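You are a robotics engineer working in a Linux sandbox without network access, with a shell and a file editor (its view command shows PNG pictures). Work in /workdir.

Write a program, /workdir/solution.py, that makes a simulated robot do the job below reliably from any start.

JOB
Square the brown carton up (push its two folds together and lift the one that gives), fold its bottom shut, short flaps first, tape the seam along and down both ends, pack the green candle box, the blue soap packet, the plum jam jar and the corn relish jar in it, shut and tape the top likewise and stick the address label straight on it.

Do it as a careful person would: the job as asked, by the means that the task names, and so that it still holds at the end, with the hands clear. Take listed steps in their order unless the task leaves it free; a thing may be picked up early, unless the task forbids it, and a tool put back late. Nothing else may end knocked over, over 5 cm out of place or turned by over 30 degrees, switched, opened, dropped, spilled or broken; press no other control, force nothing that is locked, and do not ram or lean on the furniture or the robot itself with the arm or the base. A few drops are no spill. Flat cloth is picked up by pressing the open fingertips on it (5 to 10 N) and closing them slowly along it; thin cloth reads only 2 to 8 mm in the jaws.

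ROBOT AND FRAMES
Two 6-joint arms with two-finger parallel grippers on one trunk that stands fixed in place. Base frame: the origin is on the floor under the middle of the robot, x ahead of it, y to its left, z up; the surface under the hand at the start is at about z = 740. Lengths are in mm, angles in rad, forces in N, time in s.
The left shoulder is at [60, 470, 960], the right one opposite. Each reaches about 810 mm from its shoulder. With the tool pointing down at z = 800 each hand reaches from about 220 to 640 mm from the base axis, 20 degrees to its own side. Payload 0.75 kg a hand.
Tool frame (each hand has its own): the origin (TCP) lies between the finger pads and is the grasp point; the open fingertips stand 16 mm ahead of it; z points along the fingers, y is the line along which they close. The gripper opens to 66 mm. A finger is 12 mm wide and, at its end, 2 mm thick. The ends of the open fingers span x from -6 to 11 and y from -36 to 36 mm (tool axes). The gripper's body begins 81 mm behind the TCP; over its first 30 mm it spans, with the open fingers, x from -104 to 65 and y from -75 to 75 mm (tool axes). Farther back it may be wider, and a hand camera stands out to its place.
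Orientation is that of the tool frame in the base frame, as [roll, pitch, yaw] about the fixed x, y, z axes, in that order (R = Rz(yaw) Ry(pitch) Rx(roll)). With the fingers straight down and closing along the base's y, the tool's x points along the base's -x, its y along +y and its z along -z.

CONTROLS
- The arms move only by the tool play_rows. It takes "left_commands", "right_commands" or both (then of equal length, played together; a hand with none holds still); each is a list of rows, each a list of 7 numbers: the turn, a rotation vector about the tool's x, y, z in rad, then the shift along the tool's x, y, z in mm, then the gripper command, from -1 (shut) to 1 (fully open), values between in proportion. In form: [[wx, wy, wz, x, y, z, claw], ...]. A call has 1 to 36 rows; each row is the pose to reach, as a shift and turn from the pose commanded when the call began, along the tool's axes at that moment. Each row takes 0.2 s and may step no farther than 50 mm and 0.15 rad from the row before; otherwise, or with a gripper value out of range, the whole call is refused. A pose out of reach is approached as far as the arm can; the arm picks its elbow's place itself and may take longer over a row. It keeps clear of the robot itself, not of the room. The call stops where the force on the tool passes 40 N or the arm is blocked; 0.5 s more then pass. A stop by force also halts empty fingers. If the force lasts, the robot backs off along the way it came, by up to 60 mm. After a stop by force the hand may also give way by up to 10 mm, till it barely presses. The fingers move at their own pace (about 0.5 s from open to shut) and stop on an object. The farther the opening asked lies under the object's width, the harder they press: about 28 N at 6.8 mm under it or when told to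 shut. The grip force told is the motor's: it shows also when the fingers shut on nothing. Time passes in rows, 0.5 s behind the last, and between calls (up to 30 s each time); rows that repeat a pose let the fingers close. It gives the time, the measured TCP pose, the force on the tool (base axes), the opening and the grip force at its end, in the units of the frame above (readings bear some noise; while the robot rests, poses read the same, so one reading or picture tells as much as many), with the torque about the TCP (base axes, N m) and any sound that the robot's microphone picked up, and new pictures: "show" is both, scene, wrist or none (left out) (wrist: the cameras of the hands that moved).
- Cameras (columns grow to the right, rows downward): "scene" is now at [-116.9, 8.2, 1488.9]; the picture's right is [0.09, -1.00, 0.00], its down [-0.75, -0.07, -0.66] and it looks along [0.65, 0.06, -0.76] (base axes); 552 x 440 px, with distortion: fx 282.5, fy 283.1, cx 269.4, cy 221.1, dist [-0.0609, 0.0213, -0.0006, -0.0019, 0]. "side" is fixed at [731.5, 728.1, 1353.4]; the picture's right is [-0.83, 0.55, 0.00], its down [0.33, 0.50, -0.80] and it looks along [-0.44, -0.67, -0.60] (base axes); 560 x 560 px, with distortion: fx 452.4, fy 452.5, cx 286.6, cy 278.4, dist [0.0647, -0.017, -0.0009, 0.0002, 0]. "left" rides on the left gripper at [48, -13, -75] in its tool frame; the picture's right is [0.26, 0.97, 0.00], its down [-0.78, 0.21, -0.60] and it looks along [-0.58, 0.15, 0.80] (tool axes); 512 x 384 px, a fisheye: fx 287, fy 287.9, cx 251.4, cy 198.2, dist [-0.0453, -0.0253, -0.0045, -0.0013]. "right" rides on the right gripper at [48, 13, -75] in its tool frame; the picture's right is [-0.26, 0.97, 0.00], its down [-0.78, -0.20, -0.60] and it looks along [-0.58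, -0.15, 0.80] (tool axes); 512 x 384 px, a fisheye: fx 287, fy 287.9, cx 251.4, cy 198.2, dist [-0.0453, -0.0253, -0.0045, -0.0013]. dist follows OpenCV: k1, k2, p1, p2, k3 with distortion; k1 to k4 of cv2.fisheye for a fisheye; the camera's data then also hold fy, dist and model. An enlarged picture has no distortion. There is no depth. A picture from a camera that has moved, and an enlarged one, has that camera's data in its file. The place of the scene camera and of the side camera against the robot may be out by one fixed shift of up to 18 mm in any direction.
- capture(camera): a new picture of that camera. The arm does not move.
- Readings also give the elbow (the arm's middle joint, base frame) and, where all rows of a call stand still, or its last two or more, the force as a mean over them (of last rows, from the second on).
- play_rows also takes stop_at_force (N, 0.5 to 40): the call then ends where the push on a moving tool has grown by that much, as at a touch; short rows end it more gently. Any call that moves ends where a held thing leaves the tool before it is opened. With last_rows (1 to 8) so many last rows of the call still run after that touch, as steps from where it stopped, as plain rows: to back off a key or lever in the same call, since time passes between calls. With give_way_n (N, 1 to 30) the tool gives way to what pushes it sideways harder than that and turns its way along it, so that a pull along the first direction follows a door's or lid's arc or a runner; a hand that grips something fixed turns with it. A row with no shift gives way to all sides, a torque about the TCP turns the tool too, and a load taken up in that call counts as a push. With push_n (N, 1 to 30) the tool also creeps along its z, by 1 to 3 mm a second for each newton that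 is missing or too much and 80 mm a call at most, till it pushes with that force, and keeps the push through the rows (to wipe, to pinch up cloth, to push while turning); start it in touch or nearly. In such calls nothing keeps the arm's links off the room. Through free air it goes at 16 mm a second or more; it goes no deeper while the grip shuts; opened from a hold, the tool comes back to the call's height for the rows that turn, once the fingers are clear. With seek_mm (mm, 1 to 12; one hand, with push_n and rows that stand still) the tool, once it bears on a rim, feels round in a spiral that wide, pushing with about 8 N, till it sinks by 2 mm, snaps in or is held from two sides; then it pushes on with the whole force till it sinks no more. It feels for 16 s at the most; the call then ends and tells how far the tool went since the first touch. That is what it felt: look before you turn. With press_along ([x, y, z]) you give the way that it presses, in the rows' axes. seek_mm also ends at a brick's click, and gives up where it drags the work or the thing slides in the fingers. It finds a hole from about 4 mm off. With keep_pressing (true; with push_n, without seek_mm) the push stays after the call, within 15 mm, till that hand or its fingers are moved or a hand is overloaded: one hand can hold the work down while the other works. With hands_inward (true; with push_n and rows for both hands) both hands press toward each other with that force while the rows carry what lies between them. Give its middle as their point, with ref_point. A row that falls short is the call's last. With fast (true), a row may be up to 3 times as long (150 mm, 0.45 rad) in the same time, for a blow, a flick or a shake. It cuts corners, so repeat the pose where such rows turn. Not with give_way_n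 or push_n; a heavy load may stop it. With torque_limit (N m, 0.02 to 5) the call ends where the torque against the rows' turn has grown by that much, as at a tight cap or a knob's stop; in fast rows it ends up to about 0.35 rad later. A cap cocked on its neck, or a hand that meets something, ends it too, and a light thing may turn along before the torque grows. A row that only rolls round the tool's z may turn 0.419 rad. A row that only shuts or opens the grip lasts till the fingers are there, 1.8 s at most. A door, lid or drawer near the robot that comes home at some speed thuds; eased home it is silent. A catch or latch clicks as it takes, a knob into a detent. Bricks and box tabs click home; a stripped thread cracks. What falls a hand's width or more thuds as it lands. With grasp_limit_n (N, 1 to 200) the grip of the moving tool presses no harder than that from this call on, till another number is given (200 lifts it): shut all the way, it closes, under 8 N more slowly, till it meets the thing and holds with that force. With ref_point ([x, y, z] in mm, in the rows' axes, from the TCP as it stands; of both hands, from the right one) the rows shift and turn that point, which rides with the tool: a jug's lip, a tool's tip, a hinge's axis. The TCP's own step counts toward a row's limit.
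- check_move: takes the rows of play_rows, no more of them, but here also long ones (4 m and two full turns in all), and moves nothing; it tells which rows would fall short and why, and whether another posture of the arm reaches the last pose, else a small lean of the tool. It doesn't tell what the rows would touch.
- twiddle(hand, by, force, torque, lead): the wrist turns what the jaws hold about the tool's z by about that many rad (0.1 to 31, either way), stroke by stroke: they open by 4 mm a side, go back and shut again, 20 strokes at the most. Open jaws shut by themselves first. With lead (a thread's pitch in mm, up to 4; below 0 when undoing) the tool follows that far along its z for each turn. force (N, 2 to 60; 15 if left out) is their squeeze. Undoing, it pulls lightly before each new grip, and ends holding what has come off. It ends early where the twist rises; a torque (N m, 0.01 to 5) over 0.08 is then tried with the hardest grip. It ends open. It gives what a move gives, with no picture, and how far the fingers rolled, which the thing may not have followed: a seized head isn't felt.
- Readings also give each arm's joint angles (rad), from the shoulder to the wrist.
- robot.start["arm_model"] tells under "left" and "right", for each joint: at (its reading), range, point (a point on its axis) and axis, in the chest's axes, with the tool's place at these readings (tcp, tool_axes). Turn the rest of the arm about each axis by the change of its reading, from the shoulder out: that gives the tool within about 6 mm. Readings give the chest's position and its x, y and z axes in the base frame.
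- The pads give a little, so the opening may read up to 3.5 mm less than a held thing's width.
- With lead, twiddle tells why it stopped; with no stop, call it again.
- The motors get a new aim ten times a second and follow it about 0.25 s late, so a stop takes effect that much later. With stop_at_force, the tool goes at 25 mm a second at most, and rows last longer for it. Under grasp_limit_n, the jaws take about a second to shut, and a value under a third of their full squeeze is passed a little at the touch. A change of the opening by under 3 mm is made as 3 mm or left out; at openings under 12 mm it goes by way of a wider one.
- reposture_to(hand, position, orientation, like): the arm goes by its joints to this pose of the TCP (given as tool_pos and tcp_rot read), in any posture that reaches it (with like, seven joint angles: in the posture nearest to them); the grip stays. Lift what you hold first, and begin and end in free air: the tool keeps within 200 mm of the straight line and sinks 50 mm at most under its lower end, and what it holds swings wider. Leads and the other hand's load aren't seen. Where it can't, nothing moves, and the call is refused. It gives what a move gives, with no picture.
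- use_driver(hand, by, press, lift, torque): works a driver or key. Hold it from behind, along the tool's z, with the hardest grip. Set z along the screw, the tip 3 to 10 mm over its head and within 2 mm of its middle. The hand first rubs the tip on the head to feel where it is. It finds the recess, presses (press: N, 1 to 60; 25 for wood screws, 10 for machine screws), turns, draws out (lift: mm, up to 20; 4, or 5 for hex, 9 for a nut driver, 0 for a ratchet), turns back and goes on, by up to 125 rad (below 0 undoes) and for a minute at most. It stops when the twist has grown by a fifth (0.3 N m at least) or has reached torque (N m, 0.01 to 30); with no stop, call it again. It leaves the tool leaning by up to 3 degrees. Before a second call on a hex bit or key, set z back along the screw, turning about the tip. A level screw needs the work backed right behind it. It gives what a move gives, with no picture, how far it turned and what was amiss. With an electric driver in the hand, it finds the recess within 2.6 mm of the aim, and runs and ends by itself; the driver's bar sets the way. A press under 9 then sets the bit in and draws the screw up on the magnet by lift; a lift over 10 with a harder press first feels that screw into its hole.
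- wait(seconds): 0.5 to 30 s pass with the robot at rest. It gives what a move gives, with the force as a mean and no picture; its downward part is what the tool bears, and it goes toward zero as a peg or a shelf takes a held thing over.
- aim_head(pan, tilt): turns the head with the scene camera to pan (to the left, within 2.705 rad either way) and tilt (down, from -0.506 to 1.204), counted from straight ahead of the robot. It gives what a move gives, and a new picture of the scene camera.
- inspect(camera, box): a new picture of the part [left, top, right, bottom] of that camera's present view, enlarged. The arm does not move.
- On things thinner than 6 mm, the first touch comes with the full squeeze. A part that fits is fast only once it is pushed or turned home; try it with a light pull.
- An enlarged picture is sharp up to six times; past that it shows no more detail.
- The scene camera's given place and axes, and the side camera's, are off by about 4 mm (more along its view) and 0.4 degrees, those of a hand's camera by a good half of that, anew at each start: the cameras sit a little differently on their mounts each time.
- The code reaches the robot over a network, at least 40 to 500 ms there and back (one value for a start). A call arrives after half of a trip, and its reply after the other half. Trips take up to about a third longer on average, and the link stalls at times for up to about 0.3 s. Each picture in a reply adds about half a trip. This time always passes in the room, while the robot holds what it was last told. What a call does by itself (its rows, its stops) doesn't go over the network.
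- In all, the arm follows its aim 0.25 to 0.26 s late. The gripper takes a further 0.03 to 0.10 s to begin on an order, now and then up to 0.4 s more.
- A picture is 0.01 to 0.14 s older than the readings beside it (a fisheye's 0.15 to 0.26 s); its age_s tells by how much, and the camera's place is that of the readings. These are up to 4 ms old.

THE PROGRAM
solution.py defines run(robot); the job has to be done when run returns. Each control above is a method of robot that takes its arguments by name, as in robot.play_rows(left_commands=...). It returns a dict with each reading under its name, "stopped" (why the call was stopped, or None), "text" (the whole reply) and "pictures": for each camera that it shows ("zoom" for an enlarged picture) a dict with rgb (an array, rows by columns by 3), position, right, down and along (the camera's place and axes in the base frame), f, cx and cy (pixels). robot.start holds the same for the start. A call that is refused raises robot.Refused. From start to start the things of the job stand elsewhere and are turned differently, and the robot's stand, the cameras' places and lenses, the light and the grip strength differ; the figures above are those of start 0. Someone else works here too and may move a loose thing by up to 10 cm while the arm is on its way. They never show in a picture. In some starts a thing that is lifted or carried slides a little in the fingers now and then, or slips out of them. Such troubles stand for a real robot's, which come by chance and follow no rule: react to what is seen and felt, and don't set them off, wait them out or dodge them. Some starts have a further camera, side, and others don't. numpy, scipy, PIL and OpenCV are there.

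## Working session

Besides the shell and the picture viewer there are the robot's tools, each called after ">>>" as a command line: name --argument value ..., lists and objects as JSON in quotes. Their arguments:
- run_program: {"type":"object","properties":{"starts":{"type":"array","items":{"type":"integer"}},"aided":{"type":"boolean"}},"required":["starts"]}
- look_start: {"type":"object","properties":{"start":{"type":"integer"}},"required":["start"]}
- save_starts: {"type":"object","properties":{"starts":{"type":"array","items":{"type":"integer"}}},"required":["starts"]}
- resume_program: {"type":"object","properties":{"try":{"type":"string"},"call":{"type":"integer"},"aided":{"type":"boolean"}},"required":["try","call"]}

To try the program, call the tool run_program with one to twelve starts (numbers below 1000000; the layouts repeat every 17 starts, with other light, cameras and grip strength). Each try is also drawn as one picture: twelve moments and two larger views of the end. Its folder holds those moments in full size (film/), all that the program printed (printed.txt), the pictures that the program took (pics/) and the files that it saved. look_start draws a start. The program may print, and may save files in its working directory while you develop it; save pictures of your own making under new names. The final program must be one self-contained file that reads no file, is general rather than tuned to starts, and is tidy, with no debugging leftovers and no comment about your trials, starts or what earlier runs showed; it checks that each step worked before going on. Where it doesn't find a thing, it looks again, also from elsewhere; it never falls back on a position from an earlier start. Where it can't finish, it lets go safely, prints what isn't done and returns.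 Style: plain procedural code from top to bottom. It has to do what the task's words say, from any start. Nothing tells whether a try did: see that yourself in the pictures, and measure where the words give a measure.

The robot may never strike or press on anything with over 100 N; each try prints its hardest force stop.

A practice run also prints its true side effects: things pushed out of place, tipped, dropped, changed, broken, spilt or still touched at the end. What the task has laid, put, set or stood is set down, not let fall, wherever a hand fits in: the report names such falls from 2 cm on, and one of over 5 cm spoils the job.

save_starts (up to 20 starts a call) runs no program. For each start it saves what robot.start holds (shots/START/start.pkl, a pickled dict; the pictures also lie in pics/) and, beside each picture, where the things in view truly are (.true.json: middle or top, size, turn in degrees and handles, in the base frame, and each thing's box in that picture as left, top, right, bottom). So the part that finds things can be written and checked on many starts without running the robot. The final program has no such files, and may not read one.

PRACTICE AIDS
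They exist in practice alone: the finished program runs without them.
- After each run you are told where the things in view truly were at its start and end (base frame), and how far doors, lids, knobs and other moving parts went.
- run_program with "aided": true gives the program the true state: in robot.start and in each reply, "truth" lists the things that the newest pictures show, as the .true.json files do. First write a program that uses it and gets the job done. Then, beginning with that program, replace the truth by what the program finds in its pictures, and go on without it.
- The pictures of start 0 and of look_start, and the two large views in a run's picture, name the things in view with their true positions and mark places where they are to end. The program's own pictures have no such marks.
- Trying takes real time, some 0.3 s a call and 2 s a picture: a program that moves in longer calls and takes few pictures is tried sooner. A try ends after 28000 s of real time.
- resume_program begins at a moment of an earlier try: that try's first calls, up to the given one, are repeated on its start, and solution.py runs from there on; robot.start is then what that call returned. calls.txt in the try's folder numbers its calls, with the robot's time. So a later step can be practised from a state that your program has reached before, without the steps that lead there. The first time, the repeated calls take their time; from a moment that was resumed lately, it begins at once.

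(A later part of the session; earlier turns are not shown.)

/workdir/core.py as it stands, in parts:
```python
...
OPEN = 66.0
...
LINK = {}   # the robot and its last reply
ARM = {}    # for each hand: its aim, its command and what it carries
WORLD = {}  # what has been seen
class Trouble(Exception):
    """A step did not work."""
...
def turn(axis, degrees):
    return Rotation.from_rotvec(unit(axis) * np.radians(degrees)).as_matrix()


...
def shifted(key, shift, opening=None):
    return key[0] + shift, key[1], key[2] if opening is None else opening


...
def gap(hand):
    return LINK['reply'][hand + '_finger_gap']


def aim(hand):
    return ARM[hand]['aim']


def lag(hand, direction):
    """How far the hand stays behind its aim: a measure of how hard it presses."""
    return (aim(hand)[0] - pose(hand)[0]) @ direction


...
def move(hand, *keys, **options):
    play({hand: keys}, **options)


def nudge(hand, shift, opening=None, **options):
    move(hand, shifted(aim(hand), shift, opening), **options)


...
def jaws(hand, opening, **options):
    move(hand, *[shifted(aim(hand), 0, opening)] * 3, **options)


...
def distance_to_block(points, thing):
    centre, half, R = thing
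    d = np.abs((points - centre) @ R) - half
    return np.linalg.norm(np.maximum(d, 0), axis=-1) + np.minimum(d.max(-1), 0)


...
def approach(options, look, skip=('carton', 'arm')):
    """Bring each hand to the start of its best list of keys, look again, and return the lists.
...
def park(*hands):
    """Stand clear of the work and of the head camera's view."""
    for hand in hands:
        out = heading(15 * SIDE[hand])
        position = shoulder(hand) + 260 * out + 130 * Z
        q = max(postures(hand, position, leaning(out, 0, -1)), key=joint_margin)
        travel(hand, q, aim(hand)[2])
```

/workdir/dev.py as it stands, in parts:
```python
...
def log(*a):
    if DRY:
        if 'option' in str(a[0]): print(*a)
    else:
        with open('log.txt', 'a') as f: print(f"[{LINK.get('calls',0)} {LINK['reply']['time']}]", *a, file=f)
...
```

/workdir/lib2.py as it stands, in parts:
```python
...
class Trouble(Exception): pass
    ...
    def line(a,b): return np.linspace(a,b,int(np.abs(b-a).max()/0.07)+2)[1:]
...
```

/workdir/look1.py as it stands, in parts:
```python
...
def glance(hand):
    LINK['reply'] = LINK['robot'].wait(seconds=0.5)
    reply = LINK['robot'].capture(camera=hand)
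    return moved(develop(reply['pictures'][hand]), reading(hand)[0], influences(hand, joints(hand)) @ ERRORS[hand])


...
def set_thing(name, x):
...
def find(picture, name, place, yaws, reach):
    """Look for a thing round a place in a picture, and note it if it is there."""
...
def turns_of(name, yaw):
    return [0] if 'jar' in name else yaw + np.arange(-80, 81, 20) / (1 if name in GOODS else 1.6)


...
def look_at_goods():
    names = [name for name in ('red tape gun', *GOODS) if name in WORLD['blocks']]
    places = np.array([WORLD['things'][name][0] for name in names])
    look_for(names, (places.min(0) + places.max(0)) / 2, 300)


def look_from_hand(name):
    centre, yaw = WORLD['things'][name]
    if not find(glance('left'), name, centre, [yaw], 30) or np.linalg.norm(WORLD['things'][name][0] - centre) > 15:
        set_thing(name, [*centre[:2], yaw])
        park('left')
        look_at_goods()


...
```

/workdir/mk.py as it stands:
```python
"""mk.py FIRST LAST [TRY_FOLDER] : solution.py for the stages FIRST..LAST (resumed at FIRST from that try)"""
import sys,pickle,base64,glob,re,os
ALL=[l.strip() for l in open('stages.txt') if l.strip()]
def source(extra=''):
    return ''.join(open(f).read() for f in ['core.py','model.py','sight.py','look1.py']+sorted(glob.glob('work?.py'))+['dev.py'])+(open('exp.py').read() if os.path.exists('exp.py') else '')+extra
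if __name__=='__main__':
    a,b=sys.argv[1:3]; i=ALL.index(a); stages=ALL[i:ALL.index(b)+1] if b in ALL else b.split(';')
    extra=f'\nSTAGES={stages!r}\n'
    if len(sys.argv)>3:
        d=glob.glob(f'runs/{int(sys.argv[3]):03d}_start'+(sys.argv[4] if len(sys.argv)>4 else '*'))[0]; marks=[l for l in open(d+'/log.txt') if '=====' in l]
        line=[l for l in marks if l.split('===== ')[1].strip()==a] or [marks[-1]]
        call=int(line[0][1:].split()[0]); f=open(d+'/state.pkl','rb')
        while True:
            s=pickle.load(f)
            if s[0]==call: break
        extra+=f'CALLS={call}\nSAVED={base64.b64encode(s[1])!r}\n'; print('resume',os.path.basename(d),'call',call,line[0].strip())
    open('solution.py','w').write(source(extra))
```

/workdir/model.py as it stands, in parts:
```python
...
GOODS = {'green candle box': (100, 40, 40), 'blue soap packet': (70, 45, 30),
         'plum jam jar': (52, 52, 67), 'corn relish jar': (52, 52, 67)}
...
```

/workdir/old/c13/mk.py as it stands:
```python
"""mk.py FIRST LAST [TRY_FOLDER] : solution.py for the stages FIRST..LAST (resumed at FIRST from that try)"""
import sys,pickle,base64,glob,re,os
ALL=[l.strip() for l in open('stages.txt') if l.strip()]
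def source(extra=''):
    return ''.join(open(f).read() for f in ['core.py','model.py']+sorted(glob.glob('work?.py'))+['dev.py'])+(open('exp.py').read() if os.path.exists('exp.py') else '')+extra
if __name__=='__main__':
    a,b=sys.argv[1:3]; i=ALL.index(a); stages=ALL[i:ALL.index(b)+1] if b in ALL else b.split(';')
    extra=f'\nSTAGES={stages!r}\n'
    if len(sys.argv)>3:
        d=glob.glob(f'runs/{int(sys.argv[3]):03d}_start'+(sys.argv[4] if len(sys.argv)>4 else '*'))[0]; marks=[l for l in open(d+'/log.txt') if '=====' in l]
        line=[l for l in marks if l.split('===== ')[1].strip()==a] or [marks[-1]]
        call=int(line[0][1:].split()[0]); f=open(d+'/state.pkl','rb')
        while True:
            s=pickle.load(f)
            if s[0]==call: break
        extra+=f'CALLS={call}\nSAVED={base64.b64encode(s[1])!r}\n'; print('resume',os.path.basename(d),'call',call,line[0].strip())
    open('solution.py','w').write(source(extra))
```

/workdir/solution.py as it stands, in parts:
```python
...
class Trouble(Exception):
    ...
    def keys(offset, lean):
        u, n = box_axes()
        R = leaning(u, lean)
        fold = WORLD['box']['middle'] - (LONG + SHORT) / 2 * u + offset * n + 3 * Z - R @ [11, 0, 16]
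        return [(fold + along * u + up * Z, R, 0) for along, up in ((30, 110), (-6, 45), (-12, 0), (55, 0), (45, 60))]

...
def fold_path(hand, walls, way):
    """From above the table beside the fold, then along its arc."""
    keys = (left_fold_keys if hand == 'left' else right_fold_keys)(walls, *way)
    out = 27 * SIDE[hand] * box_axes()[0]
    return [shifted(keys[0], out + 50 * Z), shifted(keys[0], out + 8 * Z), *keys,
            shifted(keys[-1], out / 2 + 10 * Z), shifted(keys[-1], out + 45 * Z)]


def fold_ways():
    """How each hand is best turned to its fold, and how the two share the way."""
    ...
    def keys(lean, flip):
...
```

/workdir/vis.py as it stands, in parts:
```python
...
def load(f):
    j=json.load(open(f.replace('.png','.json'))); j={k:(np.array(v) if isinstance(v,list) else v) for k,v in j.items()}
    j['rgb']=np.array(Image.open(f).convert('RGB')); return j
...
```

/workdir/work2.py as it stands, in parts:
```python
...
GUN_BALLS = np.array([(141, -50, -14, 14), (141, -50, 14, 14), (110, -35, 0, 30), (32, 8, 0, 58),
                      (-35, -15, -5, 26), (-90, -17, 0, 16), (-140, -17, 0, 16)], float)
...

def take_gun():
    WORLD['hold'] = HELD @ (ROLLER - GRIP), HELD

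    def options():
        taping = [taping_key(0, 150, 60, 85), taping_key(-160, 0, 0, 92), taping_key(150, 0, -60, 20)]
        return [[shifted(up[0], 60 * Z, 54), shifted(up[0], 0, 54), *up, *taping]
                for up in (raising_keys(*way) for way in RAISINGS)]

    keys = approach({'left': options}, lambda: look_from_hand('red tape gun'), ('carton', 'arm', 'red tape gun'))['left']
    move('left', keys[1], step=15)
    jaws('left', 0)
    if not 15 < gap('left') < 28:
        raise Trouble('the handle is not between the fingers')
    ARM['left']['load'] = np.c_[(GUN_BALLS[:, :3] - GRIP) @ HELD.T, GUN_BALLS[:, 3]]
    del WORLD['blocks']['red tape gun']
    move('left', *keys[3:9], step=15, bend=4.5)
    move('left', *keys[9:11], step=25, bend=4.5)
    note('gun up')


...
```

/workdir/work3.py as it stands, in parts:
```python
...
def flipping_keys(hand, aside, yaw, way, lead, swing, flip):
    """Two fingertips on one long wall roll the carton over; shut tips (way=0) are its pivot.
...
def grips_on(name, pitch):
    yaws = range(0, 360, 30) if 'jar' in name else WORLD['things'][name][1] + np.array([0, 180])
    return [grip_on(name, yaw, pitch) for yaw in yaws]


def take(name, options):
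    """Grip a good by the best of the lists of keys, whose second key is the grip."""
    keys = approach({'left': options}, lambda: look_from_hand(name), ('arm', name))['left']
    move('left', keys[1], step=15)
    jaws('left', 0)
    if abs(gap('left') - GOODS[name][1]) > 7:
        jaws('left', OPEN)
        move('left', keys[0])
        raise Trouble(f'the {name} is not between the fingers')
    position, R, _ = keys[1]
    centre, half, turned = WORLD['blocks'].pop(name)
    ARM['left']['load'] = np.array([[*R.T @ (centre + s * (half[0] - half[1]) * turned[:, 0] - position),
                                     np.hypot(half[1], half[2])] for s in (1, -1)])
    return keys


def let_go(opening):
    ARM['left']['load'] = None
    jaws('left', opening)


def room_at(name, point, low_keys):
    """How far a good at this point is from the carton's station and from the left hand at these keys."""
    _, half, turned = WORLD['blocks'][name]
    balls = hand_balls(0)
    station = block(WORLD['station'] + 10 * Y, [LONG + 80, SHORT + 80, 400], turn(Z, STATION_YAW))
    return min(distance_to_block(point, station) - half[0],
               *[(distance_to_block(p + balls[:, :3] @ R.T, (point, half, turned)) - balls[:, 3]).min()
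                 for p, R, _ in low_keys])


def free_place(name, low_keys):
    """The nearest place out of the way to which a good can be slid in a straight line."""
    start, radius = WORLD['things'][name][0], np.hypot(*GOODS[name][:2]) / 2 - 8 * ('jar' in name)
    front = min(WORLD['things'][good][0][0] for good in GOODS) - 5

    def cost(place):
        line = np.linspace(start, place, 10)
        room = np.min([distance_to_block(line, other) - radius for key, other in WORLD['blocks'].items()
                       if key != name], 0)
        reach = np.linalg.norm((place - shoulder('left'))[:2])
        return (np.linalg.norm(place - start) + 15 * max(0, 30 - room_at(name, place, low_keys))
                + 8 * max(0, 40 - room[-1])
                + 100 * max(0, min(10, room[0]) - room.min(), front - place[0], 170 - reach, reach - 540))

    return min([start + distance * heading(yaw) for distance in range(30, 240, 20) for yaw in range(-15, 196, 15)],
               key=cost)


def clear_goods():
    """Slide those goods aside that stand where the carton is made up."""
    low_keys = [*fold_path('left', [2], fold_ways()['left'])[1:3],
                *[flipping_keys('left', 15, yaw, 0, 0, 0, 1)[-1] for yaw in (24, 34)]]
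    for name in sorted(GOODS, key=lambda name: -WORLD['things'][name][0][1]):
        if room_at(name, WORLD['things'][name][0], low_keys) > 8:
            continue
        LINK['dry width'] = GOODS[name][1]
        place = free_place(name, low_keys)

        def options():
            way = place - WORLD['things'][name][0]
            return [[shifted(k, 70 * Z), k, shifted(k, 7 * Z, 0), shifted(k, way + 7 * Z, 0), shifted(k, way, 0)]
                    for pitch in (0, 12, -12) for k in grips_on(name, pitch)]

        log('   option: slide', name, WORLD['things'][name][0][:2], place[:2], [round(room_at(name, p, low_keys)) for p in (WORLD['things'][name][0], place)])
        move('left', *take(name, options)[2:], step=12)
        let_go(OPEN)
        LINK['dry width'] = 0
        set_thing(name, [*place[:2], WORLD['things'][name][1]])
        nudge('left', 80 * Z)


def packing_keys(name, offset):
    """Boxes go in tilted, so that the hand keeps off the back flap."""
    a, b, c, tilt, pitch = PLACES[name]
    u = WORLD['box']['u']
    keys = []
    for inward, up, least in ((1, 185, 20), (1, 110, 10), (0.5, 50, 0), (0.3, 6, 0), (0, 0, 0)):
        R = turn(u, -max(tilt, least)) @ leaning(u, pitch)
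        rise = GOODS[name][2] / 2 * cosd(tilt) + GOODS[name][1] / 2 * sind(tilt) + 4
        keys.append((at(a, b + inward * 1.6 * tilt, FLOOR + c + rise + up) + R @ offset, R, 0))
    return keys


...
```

```bash
cd /workdir && cat sight.py look1.py
```

```text
# ------------------------------------------------------------------- seeing
# A thing is modelled as convex parts, each an array of corners, and its outline is fitted to
# an evidence map: 1 where a picture has the thing's colour, -1 where not, 0 where it may be hidden.

def project(picture, points):
    d = (points - picture['position']) @ picture['axes']
    return picture['middle'] + picture['f'] * d[..., :2] / np.maximum(d[..., 2:], 20)


def on_plane(picture, pixels, height):
    flat = (np.asarray(pixels, float) - picture['middle']) / picture['f']
    rays = flat @ picture['axes'][:, :2].T + picture['axes'][:, 2]
    return picture['position'] + rays * (height - picture['position'][2]) / rays[..., 2:]


def develop(raw):
    """Free a picture of distortion and split it into redness, yellowness and brightness."""
    rgb, f, middle = np.asarray(raw['rgb']), raw['f'], np.array([raw['cx'], raw['cy']])
    if raw.get('model') == 'fisheye':
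        lens = np.array([[f, 0, middle[0]], [0, raw['fy'], middle[1]], [0, 0, 1.0]])
        f, middle = 260.0, np.array([340.0, 240.0])
        plain = np.array([[f, 0, middle[0]], [0, f, middle[1]], [0, 0, 1.0]])
        rgb = cv2.fisheye.undistortImage(rgb, lens, np.array(raw['dist'], float), None, plain, (680, 480))
    red, green, blue = cv2.split(np.log(cv2.GaussianBlur(rgb.astype(np.float32), (0, 0), 0.8) + 4))
    light = np.exp(np.maximum(np.maximum(red, green), blue))
    return {'position': np.array(raw['position'], float), 'f': f, 'middle': middle,
            'axes': np.c_[raw['right'], raw['down'], raw['along']], 'rgb': rgb, 'size': np.array(red.shape[::-1]),
            'red': red - green, 'yellow': green - blue, 'light': light / np.float32(np.percentile(light, 90))}


def ramp(value, zero, one):
    return np.clip((value - zero) / (one - zero), 0, 1).astype(np.float32)


def evidence(picture, likeness):
    """What is dark or colourful, and unlike the thing, may be in front of it."""
    red, yellow, light = picture['red'], picture['yellow'], picture['light']
    hidden = (light < np.where(yellow < 0.13, 0.52, 0.33)) | (abs(red - 0.18) > 0.24) | (yellow > 0.58)
    hidden = cv2.morphologyEx((hidden & (likeness < 0.5)).astype(np.uint8), cv2.MORPH_OPEN, np.ones((5, 5)))
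    return ((2 * likeness - 1) * (1 - cv2.dilate(hidden, np.ones((5, 5))))).astype(np.float32)


def sample(image, pixels):
    return cv2.remap(image, pixels.astype(np.float32), None, cv2.INTER_LINEAR)


def outline(picture, parts):
    """Points on the parts' joint outline, as weights on their corners, and its outward normals."""
    hulls, first = [], 0
    for part in parts:
        hulls.append(first + cv2.convexHull(project(picture, part).astype(np.float32), returnPoints=False)[:, 0])
        first += len(part)
    corners = np.vstack(parts)
    pixels = project(picture, corners)
    start, end = np.concatenate(hulls), np.concatenate([np.roll(h, -1) for h in hulls])
    along = pixels[end] - pixels[start]
    length = np.linalg.norm(along, axis=1) + 1e-6
    total = np.cumsum(np.minimum(length, 600))
    marks = np.arange(2, total[-1], 4)
    edge = np.searchsorted(total, marks)
    share = ((total[edge] - marks) / np.minimum(length, 600)[edge])[:, None]
    weights = np.eye(first)[start[edge]] * share + np.eye(first)[end[edge]] * (1 - share)
    normals = (along[:, ::-1] * [1, -1] / length[:, None])[edge]
    beside = project(picture, weights @ corners)[:, None] + normals[:, None] * [[2.5], [5], [8]]
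    outer = sample(1 - silhouette(picture, parts), beside).min(1) > 0.9
    return weights[outer], normals[outer]


def find_edges(signs, pixels, normals, reach):
    """How far along each normal the thing's edge lies, and how clear it is.

    An edge against what may hide the thing counts only where it lies outside the outline.
    """
    offsets = np.arange(-reach - 4, reach + 4.1, 0.5)
    sums = np.cumsum(sample(signs, pixels[:, None] + normals[:, None] * offsets[:, None]), 1)
    inside, outside = (sums[:, 8:-8] - sums[:, :-16]) / 8, (sums[:, 16:] - sums[:, 8:-8]) / 8
    offsets = offsets[8:-8] - 0.25
    filled = sums[:, 8:-8] - sums[:, [sums.shape[1] // 2]] > 1.4 * offsets
    clear = np.minimum(inside, 0.6 * (filled & (offsets > -1)) - outside)
    best = np.argmax((inside - outside) * (clear > 0.25) - 0.3 * abs(offsets) / reach, 1)
    return offsets[best], ramp(clear[np.arange(len(best)), best], 0.25, 0.6)


def fit(picture, signs, model, guess, spread, reaches=(24, 16, 10, 6, 4, 4)):
    """Fit model(x) to the evidence, with x about guess give or take spread.

    Returns x, its inverse covariance and the share of the outline in view that lies on an edge.
    """
    guess, spread = np.array(guess, float), np.array(spread, float)
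    x, certainty, match = guess, np.eye(len(guess)), 0
    for reach in reaches:
        weights, normals = outline(picture, model(x))
        if len(weights) < 8:
            return guess, np.diag(spread**-2), 0
        pixels, *moved = (project(picture, weights @ np.vstack(model(x + d)))
                          for d in (0, *np.diag(spread / 100)))
        slopes = 100 * np.sum((moved - pixels) * normals, -1).T
        miss, clear = find_edges(signs, pixels, normals, reach)
        step = np.zeros(len(x))
        for width in (reach / 2, reach / 3, reach / 5, reach / 5):
            trust = clear / (1 + ((miss - slopes @ step) / width)**2)**2 / 6
            certainty = slopes.T * trust @ slopes + np.eye(len(x))
            step = np.linalg.solve(certainty, slopes.T * trust @ miss + (guess - x) / spread)
        x = x + step * spread
        in_view = abs(sample(signs, pixels[:, None] + normals[:, None] * [[-3], [3]])).min(1) > 0
        match = np.sum(in_view * clear * (abs(miss - slopes @ step) < 2.5)) / (in_view.sum() + 8)
    return x, certainty / np.outer(spread, spread), match


def silhouette(picture, parts, scale=1.0):
    image = np.zeros([int(n * scale) for n in picture['red'].shape], np.float32)
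    for part in parts:
        pixels = np.round(((project(picture, part) + 0.5) * scale - 0.5) * 8).astype(np.int32)
        cv2.fillConvexPoly(image, cv2.convexHull(pixels), 1, shift=3)
    return image


def locate(picture, signs, model, guesses, spread, reach):
    """Slide each guess over the table by up to reach, then fit the best ones; x begins with the place.

    Returns x and the share of the outline that matches.
    """
    small = cv2.resize(signs, [n // 4 for n in signs.shape[::-1]], interpolation=cv2.INTER_AREA)

    def slide(x, reach):
        parts = model(x)
        centre = np.vstack(parts).mean(0)
        pad = int(min(80, reach * picture['f'] / np.linalg.norm(centre - picture['position']) / 4))
        shape = silhouette(picture, parts, 0.25)
        scores = cv2.matchTemplate(np.pad(small, pad), 1.6 * shape - 0.6 * cv2.dilate(shape, np.ones((5, 5))),
                                   cv2.TM_CCORR)
        _, score, _, best = cv2.minMaxLoc(scores)
        shift = on_plane(picture, project(picture, centre) + 4 * (np.array(best) - pad), centre[2]) - centre
        return score, np.r_[x[:2] + shift[:2], x[2:]]

    slid = sorted((slide(np.array(x, float), reach) for x in guesses), key=lambda s: -s[0])
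    fits = [fit(picture, signs, model, slide(x, reach / 4)[1], spread, (16, 10, 6, 4, 4)) for _, x in slid[:3]]
    x, _, match = max(fits, key=lambda f: slide(f[0], 0)[0] * (3 + f[2]))
    return x, match


# ------------------------------------------------------ what things look like

CUBE = np.array([(i, j, k) for i in (0, 1) for j in (0, 1) for k in (0, 1)], float)


def carton_parts(state, x):
    """x: middle, yaw, the walls' angle, then the folds of the upper and of the lower flaps.

    The flaps are counted front, far, back, near.
    """
    u, wall = heading(x[3]), x[4]
    if state == 'lying':
        frame, height = np.c_[u, -Z, np.cross(Z, u)], CARD + SHORT / 2 * sind(wall)
    else:
        frame, height = np.c_[u, np.cross(Z, u), Z], RIM[state] - TABLE - HIGH / 2
    corners = [LONG / 2 * i * X + SHORT / 2 * j * heading(wall) for i, j in ((-1, 1), (1, 1), (1, -1), (-1, -1))]
    parts = []
    for i, corner in enumerate(corners):
        side = corners[(i + 1) % 4] - corner
        along = unit(side)
        out, crease = np.array([-along[1], along[0], 0]), HIGH / 2 + 1 - 4 * (i % 2)
        parts.append(corner - crease * Z + CUBE @ [side, CARD * out, 2 * crease * Z])
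        for up, fold in ((Z, x[5 + i]), (-Z, x[9 + i])):
            flap, face = up * cosd(fold) - out * sind(fold), out * cosd(fold) + up * sind(fold)
            parts.append(corner + CARD * along + crease * up + CARD / 2 * (out - face)
                         + CUBE @ [side - 2 * CARD * along, CARD * face, FLAP * flap])
    return list(np.array(parts) @ frame.T + x[:3] + height * Z)


def slab(low, high):
    return low + CUBE * np.subtract(high, low)


def drum(x, y, radius, low, high):
    return np.array([(x + radius * cosd(a), y + radius * sind(a), z) for a in range(0, 360, 15) for z in (low, high)])


def like_card(p):
    """Card is redder than the table, in sun and shade; by how much depends on the camera."""
    hue = p['red'] - p['yellow'] / 3
    plain = hue[(abs(p['yellow'] - 0.33) < 0.17) & (abs(p['red'] - 0.22) < 0.19) & (p['light'] > 0.33)]
    table, card = 0.045, 0.165
    for _ in range(4):
        table, card = (np.median(np.append(plain[abs(plain - c) < 0.05], c)) for c in (table, card))
    step = max(card - table, 0.08)
    return (ramp(hue, table + 0.2 * step, table + 0.8 * step) * (p['red'] > table + 0.09)
            * (hue < card + 0.13) * (p['yellow'] < 0.6) * (p['light'] > 0.3))


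def like_flat_card(p):
    """Lit evenly, card can be told from the table's wooden rim, which is yellower."""
    likeness, yellow = like_card(p), cv2.blur(p['yellow'], (3, 3))
    usual = np.median(np.append(yellow[likeness > 0.9], 0.35))
    return likeness * ramp(yellow, usual + 0.08, usual + 0.04)


def like_red(p):
    return ramp(p['red'] - p['yellow'] / 2, 0.3, 0.55)


def like_tape(p):
    return np.minimum(ramp(p['yellow'], 0.45, 0.7), ramp(p['red'], 0.25, 0.42))


def like_paper(p):
    white = np.minimum(ramp(p['yellow'], 0.2, 0.11), ramp(p['light'], 0.35, 0.65))
    return cv2.morphologyEx(white, cv2.MORPH_CLOSE, np.ones((7, 7)))


def like_leaflet(p):
    palest = np.percentile(p['yellow'][p['light'] > np.median(p['light'])], 10)
    pale = ramp(cv2.blur(p['yellow'], (3, 3)), palest + 0.07, palest + 0.02) * (p['light'] > 0.45)
    return cv2.morphologyEx(pale, cv2.MORPH_CLOSE, np.ones((5, 5)))


# For each thing: its parts about its middle, the middle's height, and how like it a pixel is.
LOOKS = {
    'red tape gun': ([slab((-153, -28, -17), (-30, -6, 13)), drum(32, 8, 54, -24, 24), drum(141, -50.5, 12, -24, 16)],
                     29, lambda p: np.maximum(like_red(p), like_tape(p))),
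    'leaflet': ([slab((-164, -210, -1), (164, 210, 1)) @ turn(Y, -54).T], 133, like_leaflet),
    'address label': ([slab((-38, -57, 0), (38, 57, 0.3))], 75, like_paper),
    'green candle box': ([slab((-50, -20, -20), (50, 20, 20))], 20,
                         lambda p: np.minimum(ramp(p['red'], 0.05, -0.2), ramp(p['yellow'], -0.2, -0.05))),
    'blue soap packet': ([slab((-35, -22.5, -15), (35, 22.5, 15))], 15,
                         lambda p: np.minimum(ramp(p['red'], 0.05, -0.2), ramp(p['yellow'], 0.05, -0.15))),
    'plum jam jar': ([drum(0, 0, 25, 23, 33.5), drum(0, 0, 24.5, -29, 20)], 33.5,
                     lambda p: ramp(p['red'] - p['yellow'] / 2, 0.14, 0.36)),
    'corn relish jar': ([drum(0, 0, 25, 23, 33.5), drum(0, 0, 24.5, -29, 20)], 33.5,
                        lambda p: np.minimum(ramp(p['yellow'] - p['red'], 0.14, 0.3), ramp(abs(p['red'] - 0.18), 0.28, 0.18))),
}


def thing_parts(name, x):
    """x: the middle's place on the table and the yaw."""
    return [part @ about_z(np.radians(x[2])).T + [x[0], x[1], TABLE + LOOKS[name][1]] for part in LOOKS[name][0]]


# ------------------------------------------------------------------ looking

ERRORS = {'left': np.zeros(12), 'right': np.zeros(12), 'scene': np.zeros(6)}


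def spin(degrees):
    return Rotation.from_rotvec(np.radians(degrees)).as_matrix()


def moved(picture, pivot, change):
    """The picture with its camera shifted by change[:3] and turned about a pivot by change[3:]."""
    R = spin(change[3:])
    return {**picture, 'position': pivot + change[:3] + R @ (picture['position'] - pivot),
            'axes': R @ picture['axes']}


def influences(hand, q):
    """How a hand's camera shifts and turns for a degree of each joint, and for errors of its mount."""
    position, R = forward(hand, q)
    columns = [10 * np.r_[p - position, np.degrees(rotvec(M @ R.T))]
               for p, M in (forward(hand, q + d) for d in np.radians(np.eye(6) / 10))]
    return np.c_[np.array(columns).T, np.kron(np.eye(2), R)]


def glance(hand):
    LINK['reply'] = LINK['robot'].wait(seconds=0.5)
    reply = LINK['robot'].capture(camera=hand)
    return moved(develop(reply['pictures'][hand]), reading(hand)[0], influences(hand, joints(hand)) @ ERRORS[hand])


def zoom(point, half):
    """An enlarged picture from the head, half mm to either side of a point."""
    view = WORLD['view']
    size = view['size']
    reach = half * view['f'] / ((point - view['position']) @ view['axes'][:, 2]) * size / size[0]
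    centre = np.clip(project(view, point), reach, size - 1 - reach)
    reply = LINK['robot'].inspect(camera='scene', box=[int(v) for v in (*centre - reach, *centre + reach)])
    picture = develop(reply['pictures']['zoom'])
    return moved(picture, picture['position'], ERRORS['scene'])


def viewing_postures(hand, count):
    """Postures as unlike as may be, from which a hand's camera sees the flat carton."""
    rng, found = np.random.default_rng(1), []
    mount, view = np.array([48, -13 * SIDE[hand], -75]), axes([-0.58, 0.15 * SIDE[hand], 0.8], Y)
    for _ in range(600):
        ray = unit([*rng.normal(0, 0.4, 2), -1])
        R = axes(ray, rng.normal(size=3)) @ view.T
        position = WORLD['box']['middle'] - 330 * ray - R @ mount
        found += [q for q in postures(hand, position, R)
                  if position[0] > 250 and joint_margin(q) > 0.3 and q[4] > 0.4 and abs(q[3]) < 1.7 and q[2] > 0.7]
    found = np.array(found)
    room = clearance(hand, found, OPEN, ('arm',))
    found = found[room >= min(50, np.median(room))]
    picked = [found[0]]
    while len(picked) < count:
        picked.append(found[np.argmax(np.min([np.linalg.norm((found - q) / found.std(0), axis=1) for q in picked], 0))])
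    return sorted(picked, key=lambda q: q[5])


def camera_error(picture, pivot, parts, guess, doubt):
    """How the camera would have to be moved to see the carton where it was thought to be."""
    return fit(picture, evidence(picture, like_flat_card(picture)),
               lambda x: list((np.array(parts) - pivot - x[:3]) @ spin(x[3:]) + pivot),
               guess, [40, 40, 40, 6, 6, 6], [reach for reach in (40, 30, 20, 12, 8, 5, 4, 4) if reach <= doubt])


def solve_errors(views, parts):
    """Put what the cameras see down to the joints' offsets, the mounts and the carton's own place."""
    columns = {'left': slice(0, 12), 'right': slice(12, 24), 'scene': slice(24, 30)}
    spread = np.array([0.7, 0.2, 0.2, 2, 2, 2, 2, 2, 2, 0.3, 0.3, 0.3] * 2 + [8, 8, 8, 0.3, 0.3, 0.3, 50, 50, 5])
    errors = np.zeros(33)
    for doubt in (40, 20, 8):
        normal, right, good = np.diag(spread**-2), np.zeros(33), []
        for camera, picture, pivot, influence in views:
            slopes = np.zeros((6, 33))
            slopes[:, columns[camera]] = influence
            slopes[:, 30:] = -np.c_[np.eye(6)[:, :2], np.r_[np.radians(np.cross(Z, pivot - WORLD['box']['middle'])), Z]]
            error, certainty, match = camera_error(picture, pivot, parts, slopes @ errors, doubt)
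            if doubt == 8: log('   view', camera, error, error - slopes @ errors, round(match, 2))
            if match > 0.6:
                certainty = np.linalg.inv(np.linalg.inv(certainty) + np.diag([0.5, 0.5, 0.5, 0.15, 0.15, 0.15])**2)
                normal += slopes.T @ certainty @ slopes
                right += slopes.T @ certainty @ error
                good.append(camera)
        errors = np.linalg.solve(normal, right)
    if min(good.count(hand) for hand in HANDS) < 3:
        raise Trouble('the cameras do not agree on the carton')
    return {camera: errors[part] for camera, part in columns.items()}


def calibrate():
    """Each hand's camera and the head look at the flat carton, so that all three agree on places."""
    middle, views = WORLD['box']['middle'], []
    for hand in HANDS:
        for q in viewing_postures(hand, 5):
            travel(hand, q, OPEN)
            views.append((hand, glance(hand), reading(hand)[0], influences(hand, joints(hand))))
        park(hand)
    picture = look_at_carton()
    if np.linalg.norm(WORLD['box']['middle'] - middle) > 4:
        raise Trouble('the carton was moved')
    views.append(('scene', picture, picture['position'], np.eye(6)))
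    ERRORS.update(solve_errors(views, carton_parts('lying', carton_guess())))
    for hand in HANDS:
        offset = ARM[hand]['offset'] = np.radians(ERRORS[hand][:6])
        q = ARM[hand]['q'] + offset
        ARM[hand].update(q=q, target=ARM[hand]['target'] + offset, aim=(*forward(hand, q), OPEN))
    look_at_carton()
    look_at_goods()
    look_at('address label')
    look_for(['leaflet'], WORLD['things']['leaflet'][0], 340)


def carton_guess(yaw=0, wall=0):
    box = WORLD['box']
    return np.r_[box['middle'], yaw_of(box['u']) + yaw, box['wall'] + wall, box['folds'],
                 [90 * (box['state'] == 'upright')] * 4]


def find_carton(picture, yaws, walls, reach):
    state, flat = WORLD['box']['state'], WORLD['box']['wall'] < 5 and walls == (0,)
    upper, lower = {'lying': (1, 1), 'standing': (10, 4), 'upright': (12, 0.1)}[state]
    spread = [30, 30, 0.1 if state == 'lying' else 1, 10, 0.1 if flat else 2 if state == 'upright' else 10,
              *[upper] * 4, *[lower] * 4]
    likeness = like_flat_card(picture) if flat else like_card(picture)
    return locate(picture, evidence(picture, likeness), lambda x: carton_parts(state, x),
                  [carton_guess(yaw, wall) for yaw in yaws for wall in walls], spread, reach)


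def look_at_carton(yaws=(0, -12, 12), walls=(0,), reach=130):
    for half in (290, 380, 480):
        picture = zoom(WORLD['blocks']['carton'][0], half)
        x, match = find_carton(picture, yaws, walls, reach)
        saw_carton(x, match)
        if match > 0.5:
            set_box(middle=x[:2], u=heading(x[3]), wall=x[4])
            WORLD['box']['seen folds'] = x[5:9]
            return picture
        yaws, walls, reach = range(-48, 49, 12), (0, -20, 20), reach + 60
    raise Trouble('the carton is not to be seen')


def set_thing(name, x):
    centre, R = np.array([x[0], x[1], TABLE + LOOKS[name][1]]), turn(Z, x[2])
    WORLD['things'][name] = centre, x[2]
    if name == 'address label':
        WORLD['blocks']['feeder'] = block(centre + R @ [0, 14, -37], [120, 142, 78], R)
    elif name == 'leaflet':
        WORLD['blocks'][name] = block(centre + R @ turn(Y, -54) @ [0, 0, -30], [336, 426, 66], R @ turn(Y, -54))
    else:
        WORLD['blocks'][name] = block(centre, GOODS.get(name, (307, 125, 58)), R)


def find(picture, name, place, yaws, reach):
    """Look for a thing round a place in a picture, and note it if it is there."""
    likeness = LOOKS[name][2](picture)
    signs = 2 * likeness - 1 if name == 'address label' else evidence(picture, likeness)
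    if 'jar' in name:
        centre, yaw = WORLD['things']['red tape gun']
        signs = np.minimum(signs, 1 - silhouette(picture, thing_parts('red tape gun', [*centre[:2], yaw])))
    x, match = locate(picture, signs, lambda x: thing_parts(name, x), [(*place[:2], yaw) for yaw in yaws],
                      [30, 30, 0.1 if 'jar' in name else 15], reach)
    saw_thing(name, x, match)
    if match > 0.3:
        set_thing(name, x)
    return match > 0.3


def turns_of(name, yaw):
    return [0] if 'jar' in name else yaw + np.arange(-80, 81, 20) / (1 if name in GOODS else 1.6)


def look_for(names, place, half, yaw=0):
    """Find things with the head camera, in ever wider views."""
    for wider in (1, 1.35, 1.8):
        picture = zoom(place, wider * half)
        names = [name for name in names if not find(picture, name, place, turns_of(
            name, WORLD['things'].get(name, (place, yaw))[1]), 1.2 * wider * half)]
        if not names:
            return
    raise Trouble(f'the {names[0]} is not to be seen')


def look_at(name):
    look_for([name], WORLD['things'][name][0], 260 if name == 'red tape gun' else 180)


def look_at_goods():
    names = [name for name in ('red tape gun', *GOODS) if name in WORLD['blocks']]
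    places = np.array([WORLD['things'][name][0] for name in names])
    look_for(names, (places.min(0) + places.max(0)) / 2, 300)


def look_from_hand(name):
    centre, yaw = WORLD['things'][name]
    if not find(glance('left'), name, centre, [yaw], 30) or np.linalg.norm(WORLD['things'][name][0] - centre) > 15:
        set_thing(name, [*centre[:2], yaw])
        park('left')
        look_at_goods()


def choose_station():
    WORLD['station'] = np.array([np.clip(WORLD['box']['middle'][0] - 55, 365, 392), 5, TABLE])


def survey():
    """Find everything on the table."""
    WORLD.update(blocks={}, things={})
    park(*HANDS)
    view = develop(LINK['robot'].aim_head(pan=0.0, tilt=0.9)['pictures']['scene'])
    WORLD['view'] = {key: view[key] for key in ('position', 'axes', 'f', 'middle', 'size')}
    set_box(state='lying', middle=on_plane(view, view['middle'] + [0, 20], TABLE), u=Y, wall=2.2, folds=[0, 0, 0, 0])
    look_at_carton(range(-30, 31, 15), reach=250)
    look_at_carton()
    middle = WORLD['box']['middle']
    look_for(['red tape gun', *GOODS], middle + [60, 390, 0], 340, -90)
    look_for(['address label'], middle + [100, -300, 75], 260, -90)
    look_for(['leaflet'], middle + [360, 0, 130], 420)
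    choose_station()
```

```bash
cd /workdir && export OMP_NUM_THREADS=1 && mkdir -p old/c14 && cp *.py old/c14/ && time python3 dry.py 2>&1 | cut -c1-260
```

```text
--- 0: 309 calls 738.4 s, cpu 9 stick_label:l(arm=-11)
   option ('right', 0, 24)
--- 1: 305 calls 746.0 s, cpu 9 stick_label:l(arm=-11)
   option: slide blue soap packet [410. 298.] [425. 324.] [2, 20]
   option ('right', 0, 24)
--- 2: 312 calls 765.4 s, cpu 9 stick_label:l(arm=-12)
   option: slide corn relish jar [377. 233.] [348.  225.2] [5, 5]
   option: slide blue soap packet [468. 209.] [489.2 230.2] [-9, 20]
   option ('right', 0, 24)
--- 3: 312 calls 761.6 s, cpu 10 pack_all:l7(carton=-41,relish=-4) stick_label:l(arm=-11)
   option: slide corn relish jar [305. 205.] [305. 275.] [-26, 11]
   option: slide blue soap packet [410. 198.] [340. 198.] [-36, 2]
   option ('right', 0, 24)
--- 4: 319 calls 770.2 s, cpu 9 stick_label:l(arm=-11)
   option: slide corn relish jar [223. 235.] [230.8 264. ] [4, 11]
   option ('right', 0, 24)
--- 5: 311 calls 746.0 s, cpu 10 stick_label:l(arm=-11)
   option ('right', 0, 24)
--- 6: 327 calls 793.2 s, cpu 9 clear_goods:l(relish=-1) pack_all:l7(carton=-12) stick_label:r(stand=-18) stick_label:l(arm=-12)
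   option: slide corn relish jar [242. 206.] [263.2 227.2] [-8, -2]
   option: slide blue soap packet [327. 176.] [362.  236.6] [-6, 20]
   option ('right', 0, 24)
--- 7: 298 calls 733.8 s, cpu 9 stick_label:l(arm=-11)
   option ('right', 0, 24)
--- 8: 314 calls 770.0 s, cpu 9 stick_label:l(arm=-11)
   option: slide corn relish jar [398. 206.] [433.  266.6] [2, 34]
   option ('right', 0, 24)
--- 9: 320 calls 778.6 s, cpu 9 pack_all:l7(carton=-17) stick_label:l(arm=-11)
   option: slide corn relish jar [360. 135.] [489.9 210. ] [-39, 13]
   option: slide blue soap packet [472. 110.] [365.9 216.1] [-68, 11]
   option ('right', 0, 24)
--- 10: 319 calls 761.0 s, cpu 9 clear_goods:r(feeder=-17) pack_all:l5(carton=-13) stick_label:l(arm=-12)
   option: slide green candle box [422. 253.] [422. 283.] [3, 29]
   option: slide corn relish jar [340. 148.] [375.  208.6] [-12, 5]
   option ('right', 0, 34)
TROUBLE in stick_label the left hand cannot reach [450. -31. 939.] ['stick_label:1894', 'move:286', 'play:256', 'commands_for:240']
--- 11: 322 calls 774.6 s, cpu 9 clear_goods:r(feeder=-17) free_carton:l(relish=-1) stick_label:r(stand=-28) stick_label:l(arm=-12)
   option: slide corn relish jar [273. 312.] [273. 362.] [-3, 12]
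   option ('right', 0, 24)
--- 12: 304 calls 737.8 s, cpu 9 stick_label:l(arm=-11)
   option: slide corn relish jar [279. 276.] [279. 386.] [8, 48]
   option ('right', 0, 24)
--- 13: 311 calls 744.0 s, cpu 9 stick_label:l(arm=-11)
   option: slide plum jam jar [478. 327.] [386.1 418.9] [4, 70]
   option ('left', 50, 24)
--- 14: 319 calls 769.6 s, cpu 12 pack_all:l8(jam=-1) stick_label:l(arm=-11)
   option: slide corn relish jar [335. 171.] [464.9 246. ] [-6, 29]
   option ('right', 0, 24)
--- 15: 319 calls 772.2 s, cpu 9 stick_label:r(stand=-30) stick_label:l(arm=-12)
   option: slide corn relish jar [274. 252.] [360.9 275.3] [-10, 23]
   option ('right', 0, 24)
--- 16: 296 calls 718.6 s, cpu 10 turn_over:r(table=-21,feeder=-7) stick_label:l(arm=-11)
   option ('right', 50, 24)
real	1m24.371s
user	2m36.092s
sys	0m1.638s
```

```bash
cd /workdir && cat > tmp/pl2.py <<'E'
import json,glob,numpy as np,cv2
from PIL import Image
ims=[]
for n in range(17):
    T={}
    for f in glob.glob(f'shots/{n}/pics/*.true.json'):
        for t in json.load(open(f))['things']: T[t['name']]=t
    # ortho view from the scene camera
    j=json.load(open(f'shots/{n}/pics/000_scene.json')); im=np.array(Image.open(f'shots/{n}/pics/000_scene.png').convert('RGB'))
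    if n==0: print(j.keys())
    xs,ys=np.meshgrid(np.arange(850,50,-4.),np.arange(900,-600,-4.),indexing='ij')
    P=np.stack([xs,ys,740+0*xs],-1)-j['position']; d=P@np.array([j['right'],j['down'],j['along']]).T
    x=d[...,0]/d[...,2]; y=d[...,1]/d[...,2]; r=x*x+y*y; k=j['dist']; s=1+k[0]*r+k[1]*r*r
    o=cv2.remap(im,(j['cx']+j['f']*x*s).astype('f4'),(j['cy']+j['f']*y*s).astype('f4'),cv2.INTER_LINEAR)
    for X in (200,400,600): cv2.line(o,(0,(850-X)//4),(375,(850-X)//4),(0,0,255),1)
    for Y in (0,300,600): cv2.line(o,((900-Y)//4,0),((900-Y)//4,200),(0,0,255),1)
    cv2.putText(o,str(n),(3,15),0,0.5,(255,0,0),2); ims.append(o)
ims+= [ims[0]*0]*3
Image.fromarray(np.vstack([np.hstack(ims[i:i+4]) for i in range(0,20,4)])).save('tmp/m.png')
E
python3 tmp/pl2.py
```

```text
dict_keys(['position', 'right', 'down', 'along', 'f', 'cx', 'cy', 'fy', 'dist', 'model', 'age_s'])
```

View /workdir/tmp/m.png

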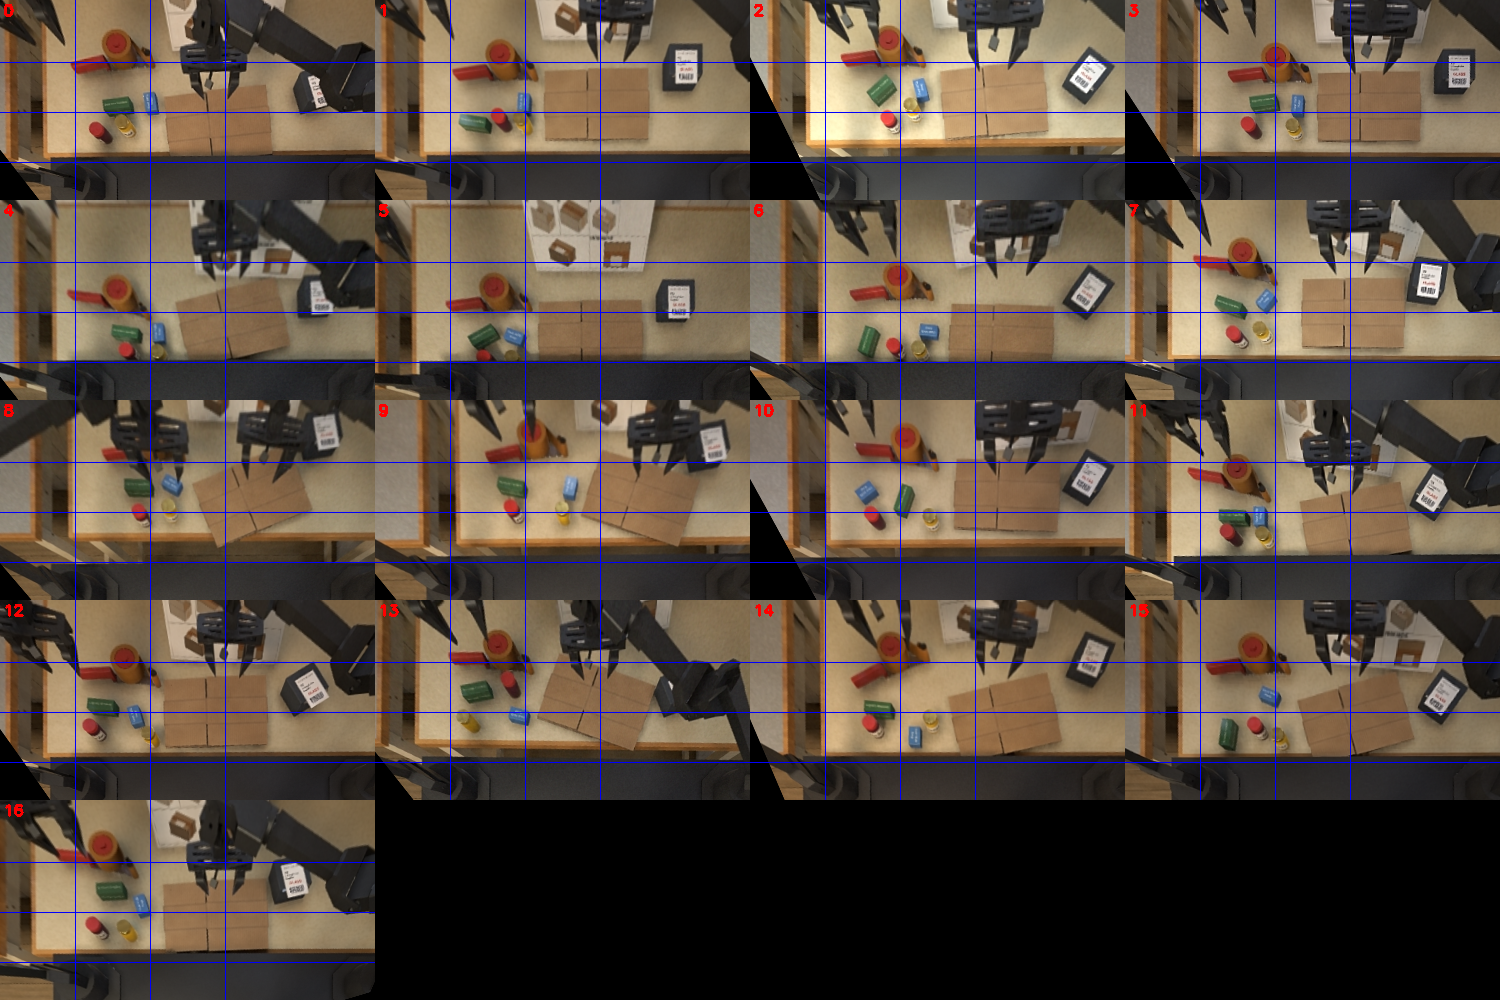

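```bash
cd /workdir && export OMP_NUM_THREADS=1 && python3 - <<'E'
import re
s=open('work3.py').read()
a=s.index('def take(name, options):'); b=s.index('def let_go(')
s=s[:a]+'''def take(name, options):
    keys = grip(name, options, GOODS[name][1])
    position, R, _ = keys[1]
    centre, half, turned = WORLD['blocks'].pop(name)
    ARM['left']['load'] = np.array([[*R.T @ (centre + s * (half[0] - half[1]) * turned[:, 0] - position),
                                     np.hypot(half[1], half[2])] for s in (1, -1)])
    return keys


'''+s[b:]
a=s.index('def free_place('); b=s.index('def packing_keys(')
s=s[:a]+'''def free_place(name, low_keys):
    """The nearest place out of the way among the other things, and how high a good is lifted to it."""
    start, radius = WORLD['things'][name][0], np.hypot(*GOODS[name][:2]) / 2 - 8 * ('jar' in name)
    front = min(WORLD['things'][good][0][0] for good in GOODS)
    gun = WORLD['things']['red tape gun'][0]
    found = []
    for x in np.arange(max(front, 240), gun[0], 15):
        for y in np.arange(start[1], gun[1] + 160, 15):
            place = np.array([x, y, start[2]])
            room = np.min([distance_to_block(np.linspace(start, place, 12), other) - radius
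                           for key, other in WORLD['blocks'].items() if key != name], 0)
            lift = 7 if room.min() >= min(12, room[0]) else 85
            cost = (np.linalg.norm(place - start) + lift + 20 * max(0, 35 - room_at(name, place, low_keys))
                    + 20 * max(0, 35 - room[-1]))
            found.append((cost, place, lift))
    return min(found, key=lambda f: f[0])[1:]


def clear_goods():
    """Set those goods aside that stand where the carton is made up."""
    low_keys = [*fold_path('left', [2], fold_ways()['left'])[1:3],
                *[flipping_keys('left', 15, yaw, 0, 0, 0, 1)[-1] for yaw in (24, 34)]]
    for name in sorted(GOODS, key=lambda name: -WORLD['things'][name][0][1]):
        if room_at(name, WORLD['things'][name][0], low_keys) > 8:
            continue
        LINK['dry width'] = GOODS[name][1]

        def options():
            place, lift = free_place(name, low_keys)
            way = place - WORLD['things'][name][0]
            return [[shifted(k, 70 * Z), k, shifted(k, lift * Z, 0), shifted(k, way + lift * Z, 0), shifted(k, way, 0)]
                    for pitch in (0, 12, -12) for k in grips_on(name, pitch)]

        keys = take(name, options)
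        centre, yaw = WORLD['things'][name]
        place = centre + keys[-1][0] - keys[1][0]
        log('   option: slide', name, centre[:2], place[:2], (keys[2][0] - keys[1][0])[2], [round(room_at2(name, p, low_keys)) for p in (centre, place)])
        move('left', *keys[2:], step=12)
        let_go(OPEN)
        LINK['dry width'] = 0
        set_thing(name, [*place[:2], yaw])
        nudge('left', 80 * Z)


'''+s[b:]
s=s.replace("    _, half, turned = WORLD['blocks'][name]\n    balls","    half, turned = np.array(GOODS[name]) / 2, turn(Z, WORLD['things'][name][1])\n    balls").replace('room_at2','room_at')
open('work3.py','w').write(s)

s=open('work2.py').read()
s=s.replace('''def take_gun():
''','''def grip(name, options, width, skip=('arm',)):
    """Shut the left jaws on a thing by the best of the lists of keys, whose second key is the grip."""
    for _ in range(4):
        keys = approach({'left': options}, lambda: look_from_hand(name), (*skip, name))['left']
        try:
            move('left', keys[1], step=15)
            if lag('left', -Z) < 8:
                jaws('left', 0)
            if aim('left')[2] == 0 and abs(gap('left') - width) < 7:
                return keys
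        except Trouble as trouble:
            print(trouble)
        move('left', shifted(aim('left'), 0, OPEN), shifted(aim('left'), 0, OPEN), keys[0])
        park('left')
        look_at_goods()
    raise Trouble(f'the {name} cannot be gripped')


def take_gun():
''')
a=s.index("    keys = approach({'left': options}, lambda: look_from_hand('red tape gun')"); b=s.index("    ARM['left']['load'] = np.c_[(GUN_BALLS")
s=s[:a]+"    keys = grip('red tape gun', options, 22, ('carton', 'arm'))\n"+s[b:]
open('work2.py','w').write(s)

s=open('look1.py').read()
a=s.index('def look_from_hand('); b=s.index('def choose_station')
s=s[:a]+'''def look_from_hand(name):
    """Where the left hand's camera does not see a thing close by, the head looks for it."""
    centre, yaw = WORLD['things'][name]
    match = find(glance('left'), name, centre, [yaw], 30)
    if match < (0.3 if np.linalg.norm(WORLD['things'][name][0] - centre) < 15 else 0.6):
        set_thing(name, [*centre[:2], yaw])
        park('left')
        look_at_goods()


'''+s[b:]
s=s.replace('''    """Look for a thing round a place in a picture, and note it if it is there."""''','''    """Look for a thing round a place in a picture, note it if it is there, and say how well it matches."""''')
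s=s.replace("        set_thing(name, x)\n    return match > 0.3","        set_thing(name, x)\n    return match")
s=s.replace("""        names = [name for name in names if not find(picture, name, place, turns_of(
            name, WORLD['things'].get(name, (place, yaw))[1]), 1.2 * wider * half)]""","""        names = [name for name in names if find(picture, name, place, turns_of(
            name, WORLD['things'].get(name, (place, yaw))[1]), 1.2 * wider * half) <= 0.3]""")
open('look1.py','w').write(s)
E
python3 dry.py 2 3 6 9 10 14 2>&1 | cut -c1-200; python3 mk.py survey stick_label
```

```text
--- 2: 313 calls 779.4 s, cpu 9 stick_label:l(arm=-12)
   option: slide corn relish jar [377. 233.] [347. 413.] 85.0 [5, 93]
   option: slide blue soap packet [468. 209.] [437. 494.] 85.0 [-9, 164]
   option ('right', 0, 24)
--- 3: 314 calls 775.4 s, cpu 10 stick_label:l(arm=-11)
   option: slide corn relish jar [305. 205.] [365. 445.] 85.0 [-26, 107]
   option: slide blue soap packet [410. 198.] [311. 258.] 7.0 [-36, 30]
   option ('right', 0, 24)
--- 6: 328 calls 797.2 s, cpu 10 stick_label:r(stand=-18) stick_label:l(arm=-12)
   option: slide corn relish jar [242. 206.] [347. 476.] 85.0 [-8, 148]
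   option: slide blue soap packet [327. 176.] [358. 296.] 7.0 [-6, 26]
   option ('right', 0, 24)
--- 9: 10 calls 27.2 s, cpu 1 
   option: slide corn relish jar [360. 135.] [360. 420.] 85.0 [-39, 107]
TROUBLE in clear_goods the left hand cannot reach [470. 110. 839.] ['clear_goods:1779', 'take:1723', 'grip:1495', 'approach:513', 'choose:1943', 'choose:452']
--- 10: 320 calls 766.2 s, cpu 9 clear_goods:r(feeder=-17) stick_label:l(arm=-12)
   option: slide green candle box [422. 253.] [430. 283.] 7.0 [3, 27]
   option: slide corn relish jar [340. 148.] [505. 328.] 85.0 [-12, 59]
   option ('right', 0, 24)
TROUBLE in stick_label the left hand cannot reach [450. -31. 939.] ['stick_label:1906', 'move:286', 'play:256', 'commands_for:240']
--- 14: 319 calls 769.2 s, cpu 12 pack_all:l8(jam=-1) stick_label:l(arm=-11)
   option: slide corn relish jar [335. 171.] [453. 276.] 7.0 [-6, 47]
   option ('right', 0, 24)
```

```bash
cd /workdir && export OMP_NUM_THREADS=1 && sed -i 's/for pitch in (0, 12, -12) for k in grips_on/for pitch in (0, 12, -12, 22, -22) for k in grips_on/' work3.py && python3 dry.py 9 2>&1 | cut -c1-200; python3 mk.py survey stick_label
```

```text
--- 9: 10 calls 27.2 s, cpu 1 
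   option: slide corn relish jar [360. 135.] [360. 420.] 85.0 [-39, 107]
TROUBLE in clear_goods the left hand cannot reach [470. 110. 839.] ['clear_goods:1779', 'take:1723', 'grip:1495', 'approach:513', 'choose:1943', 'choose:452']
```

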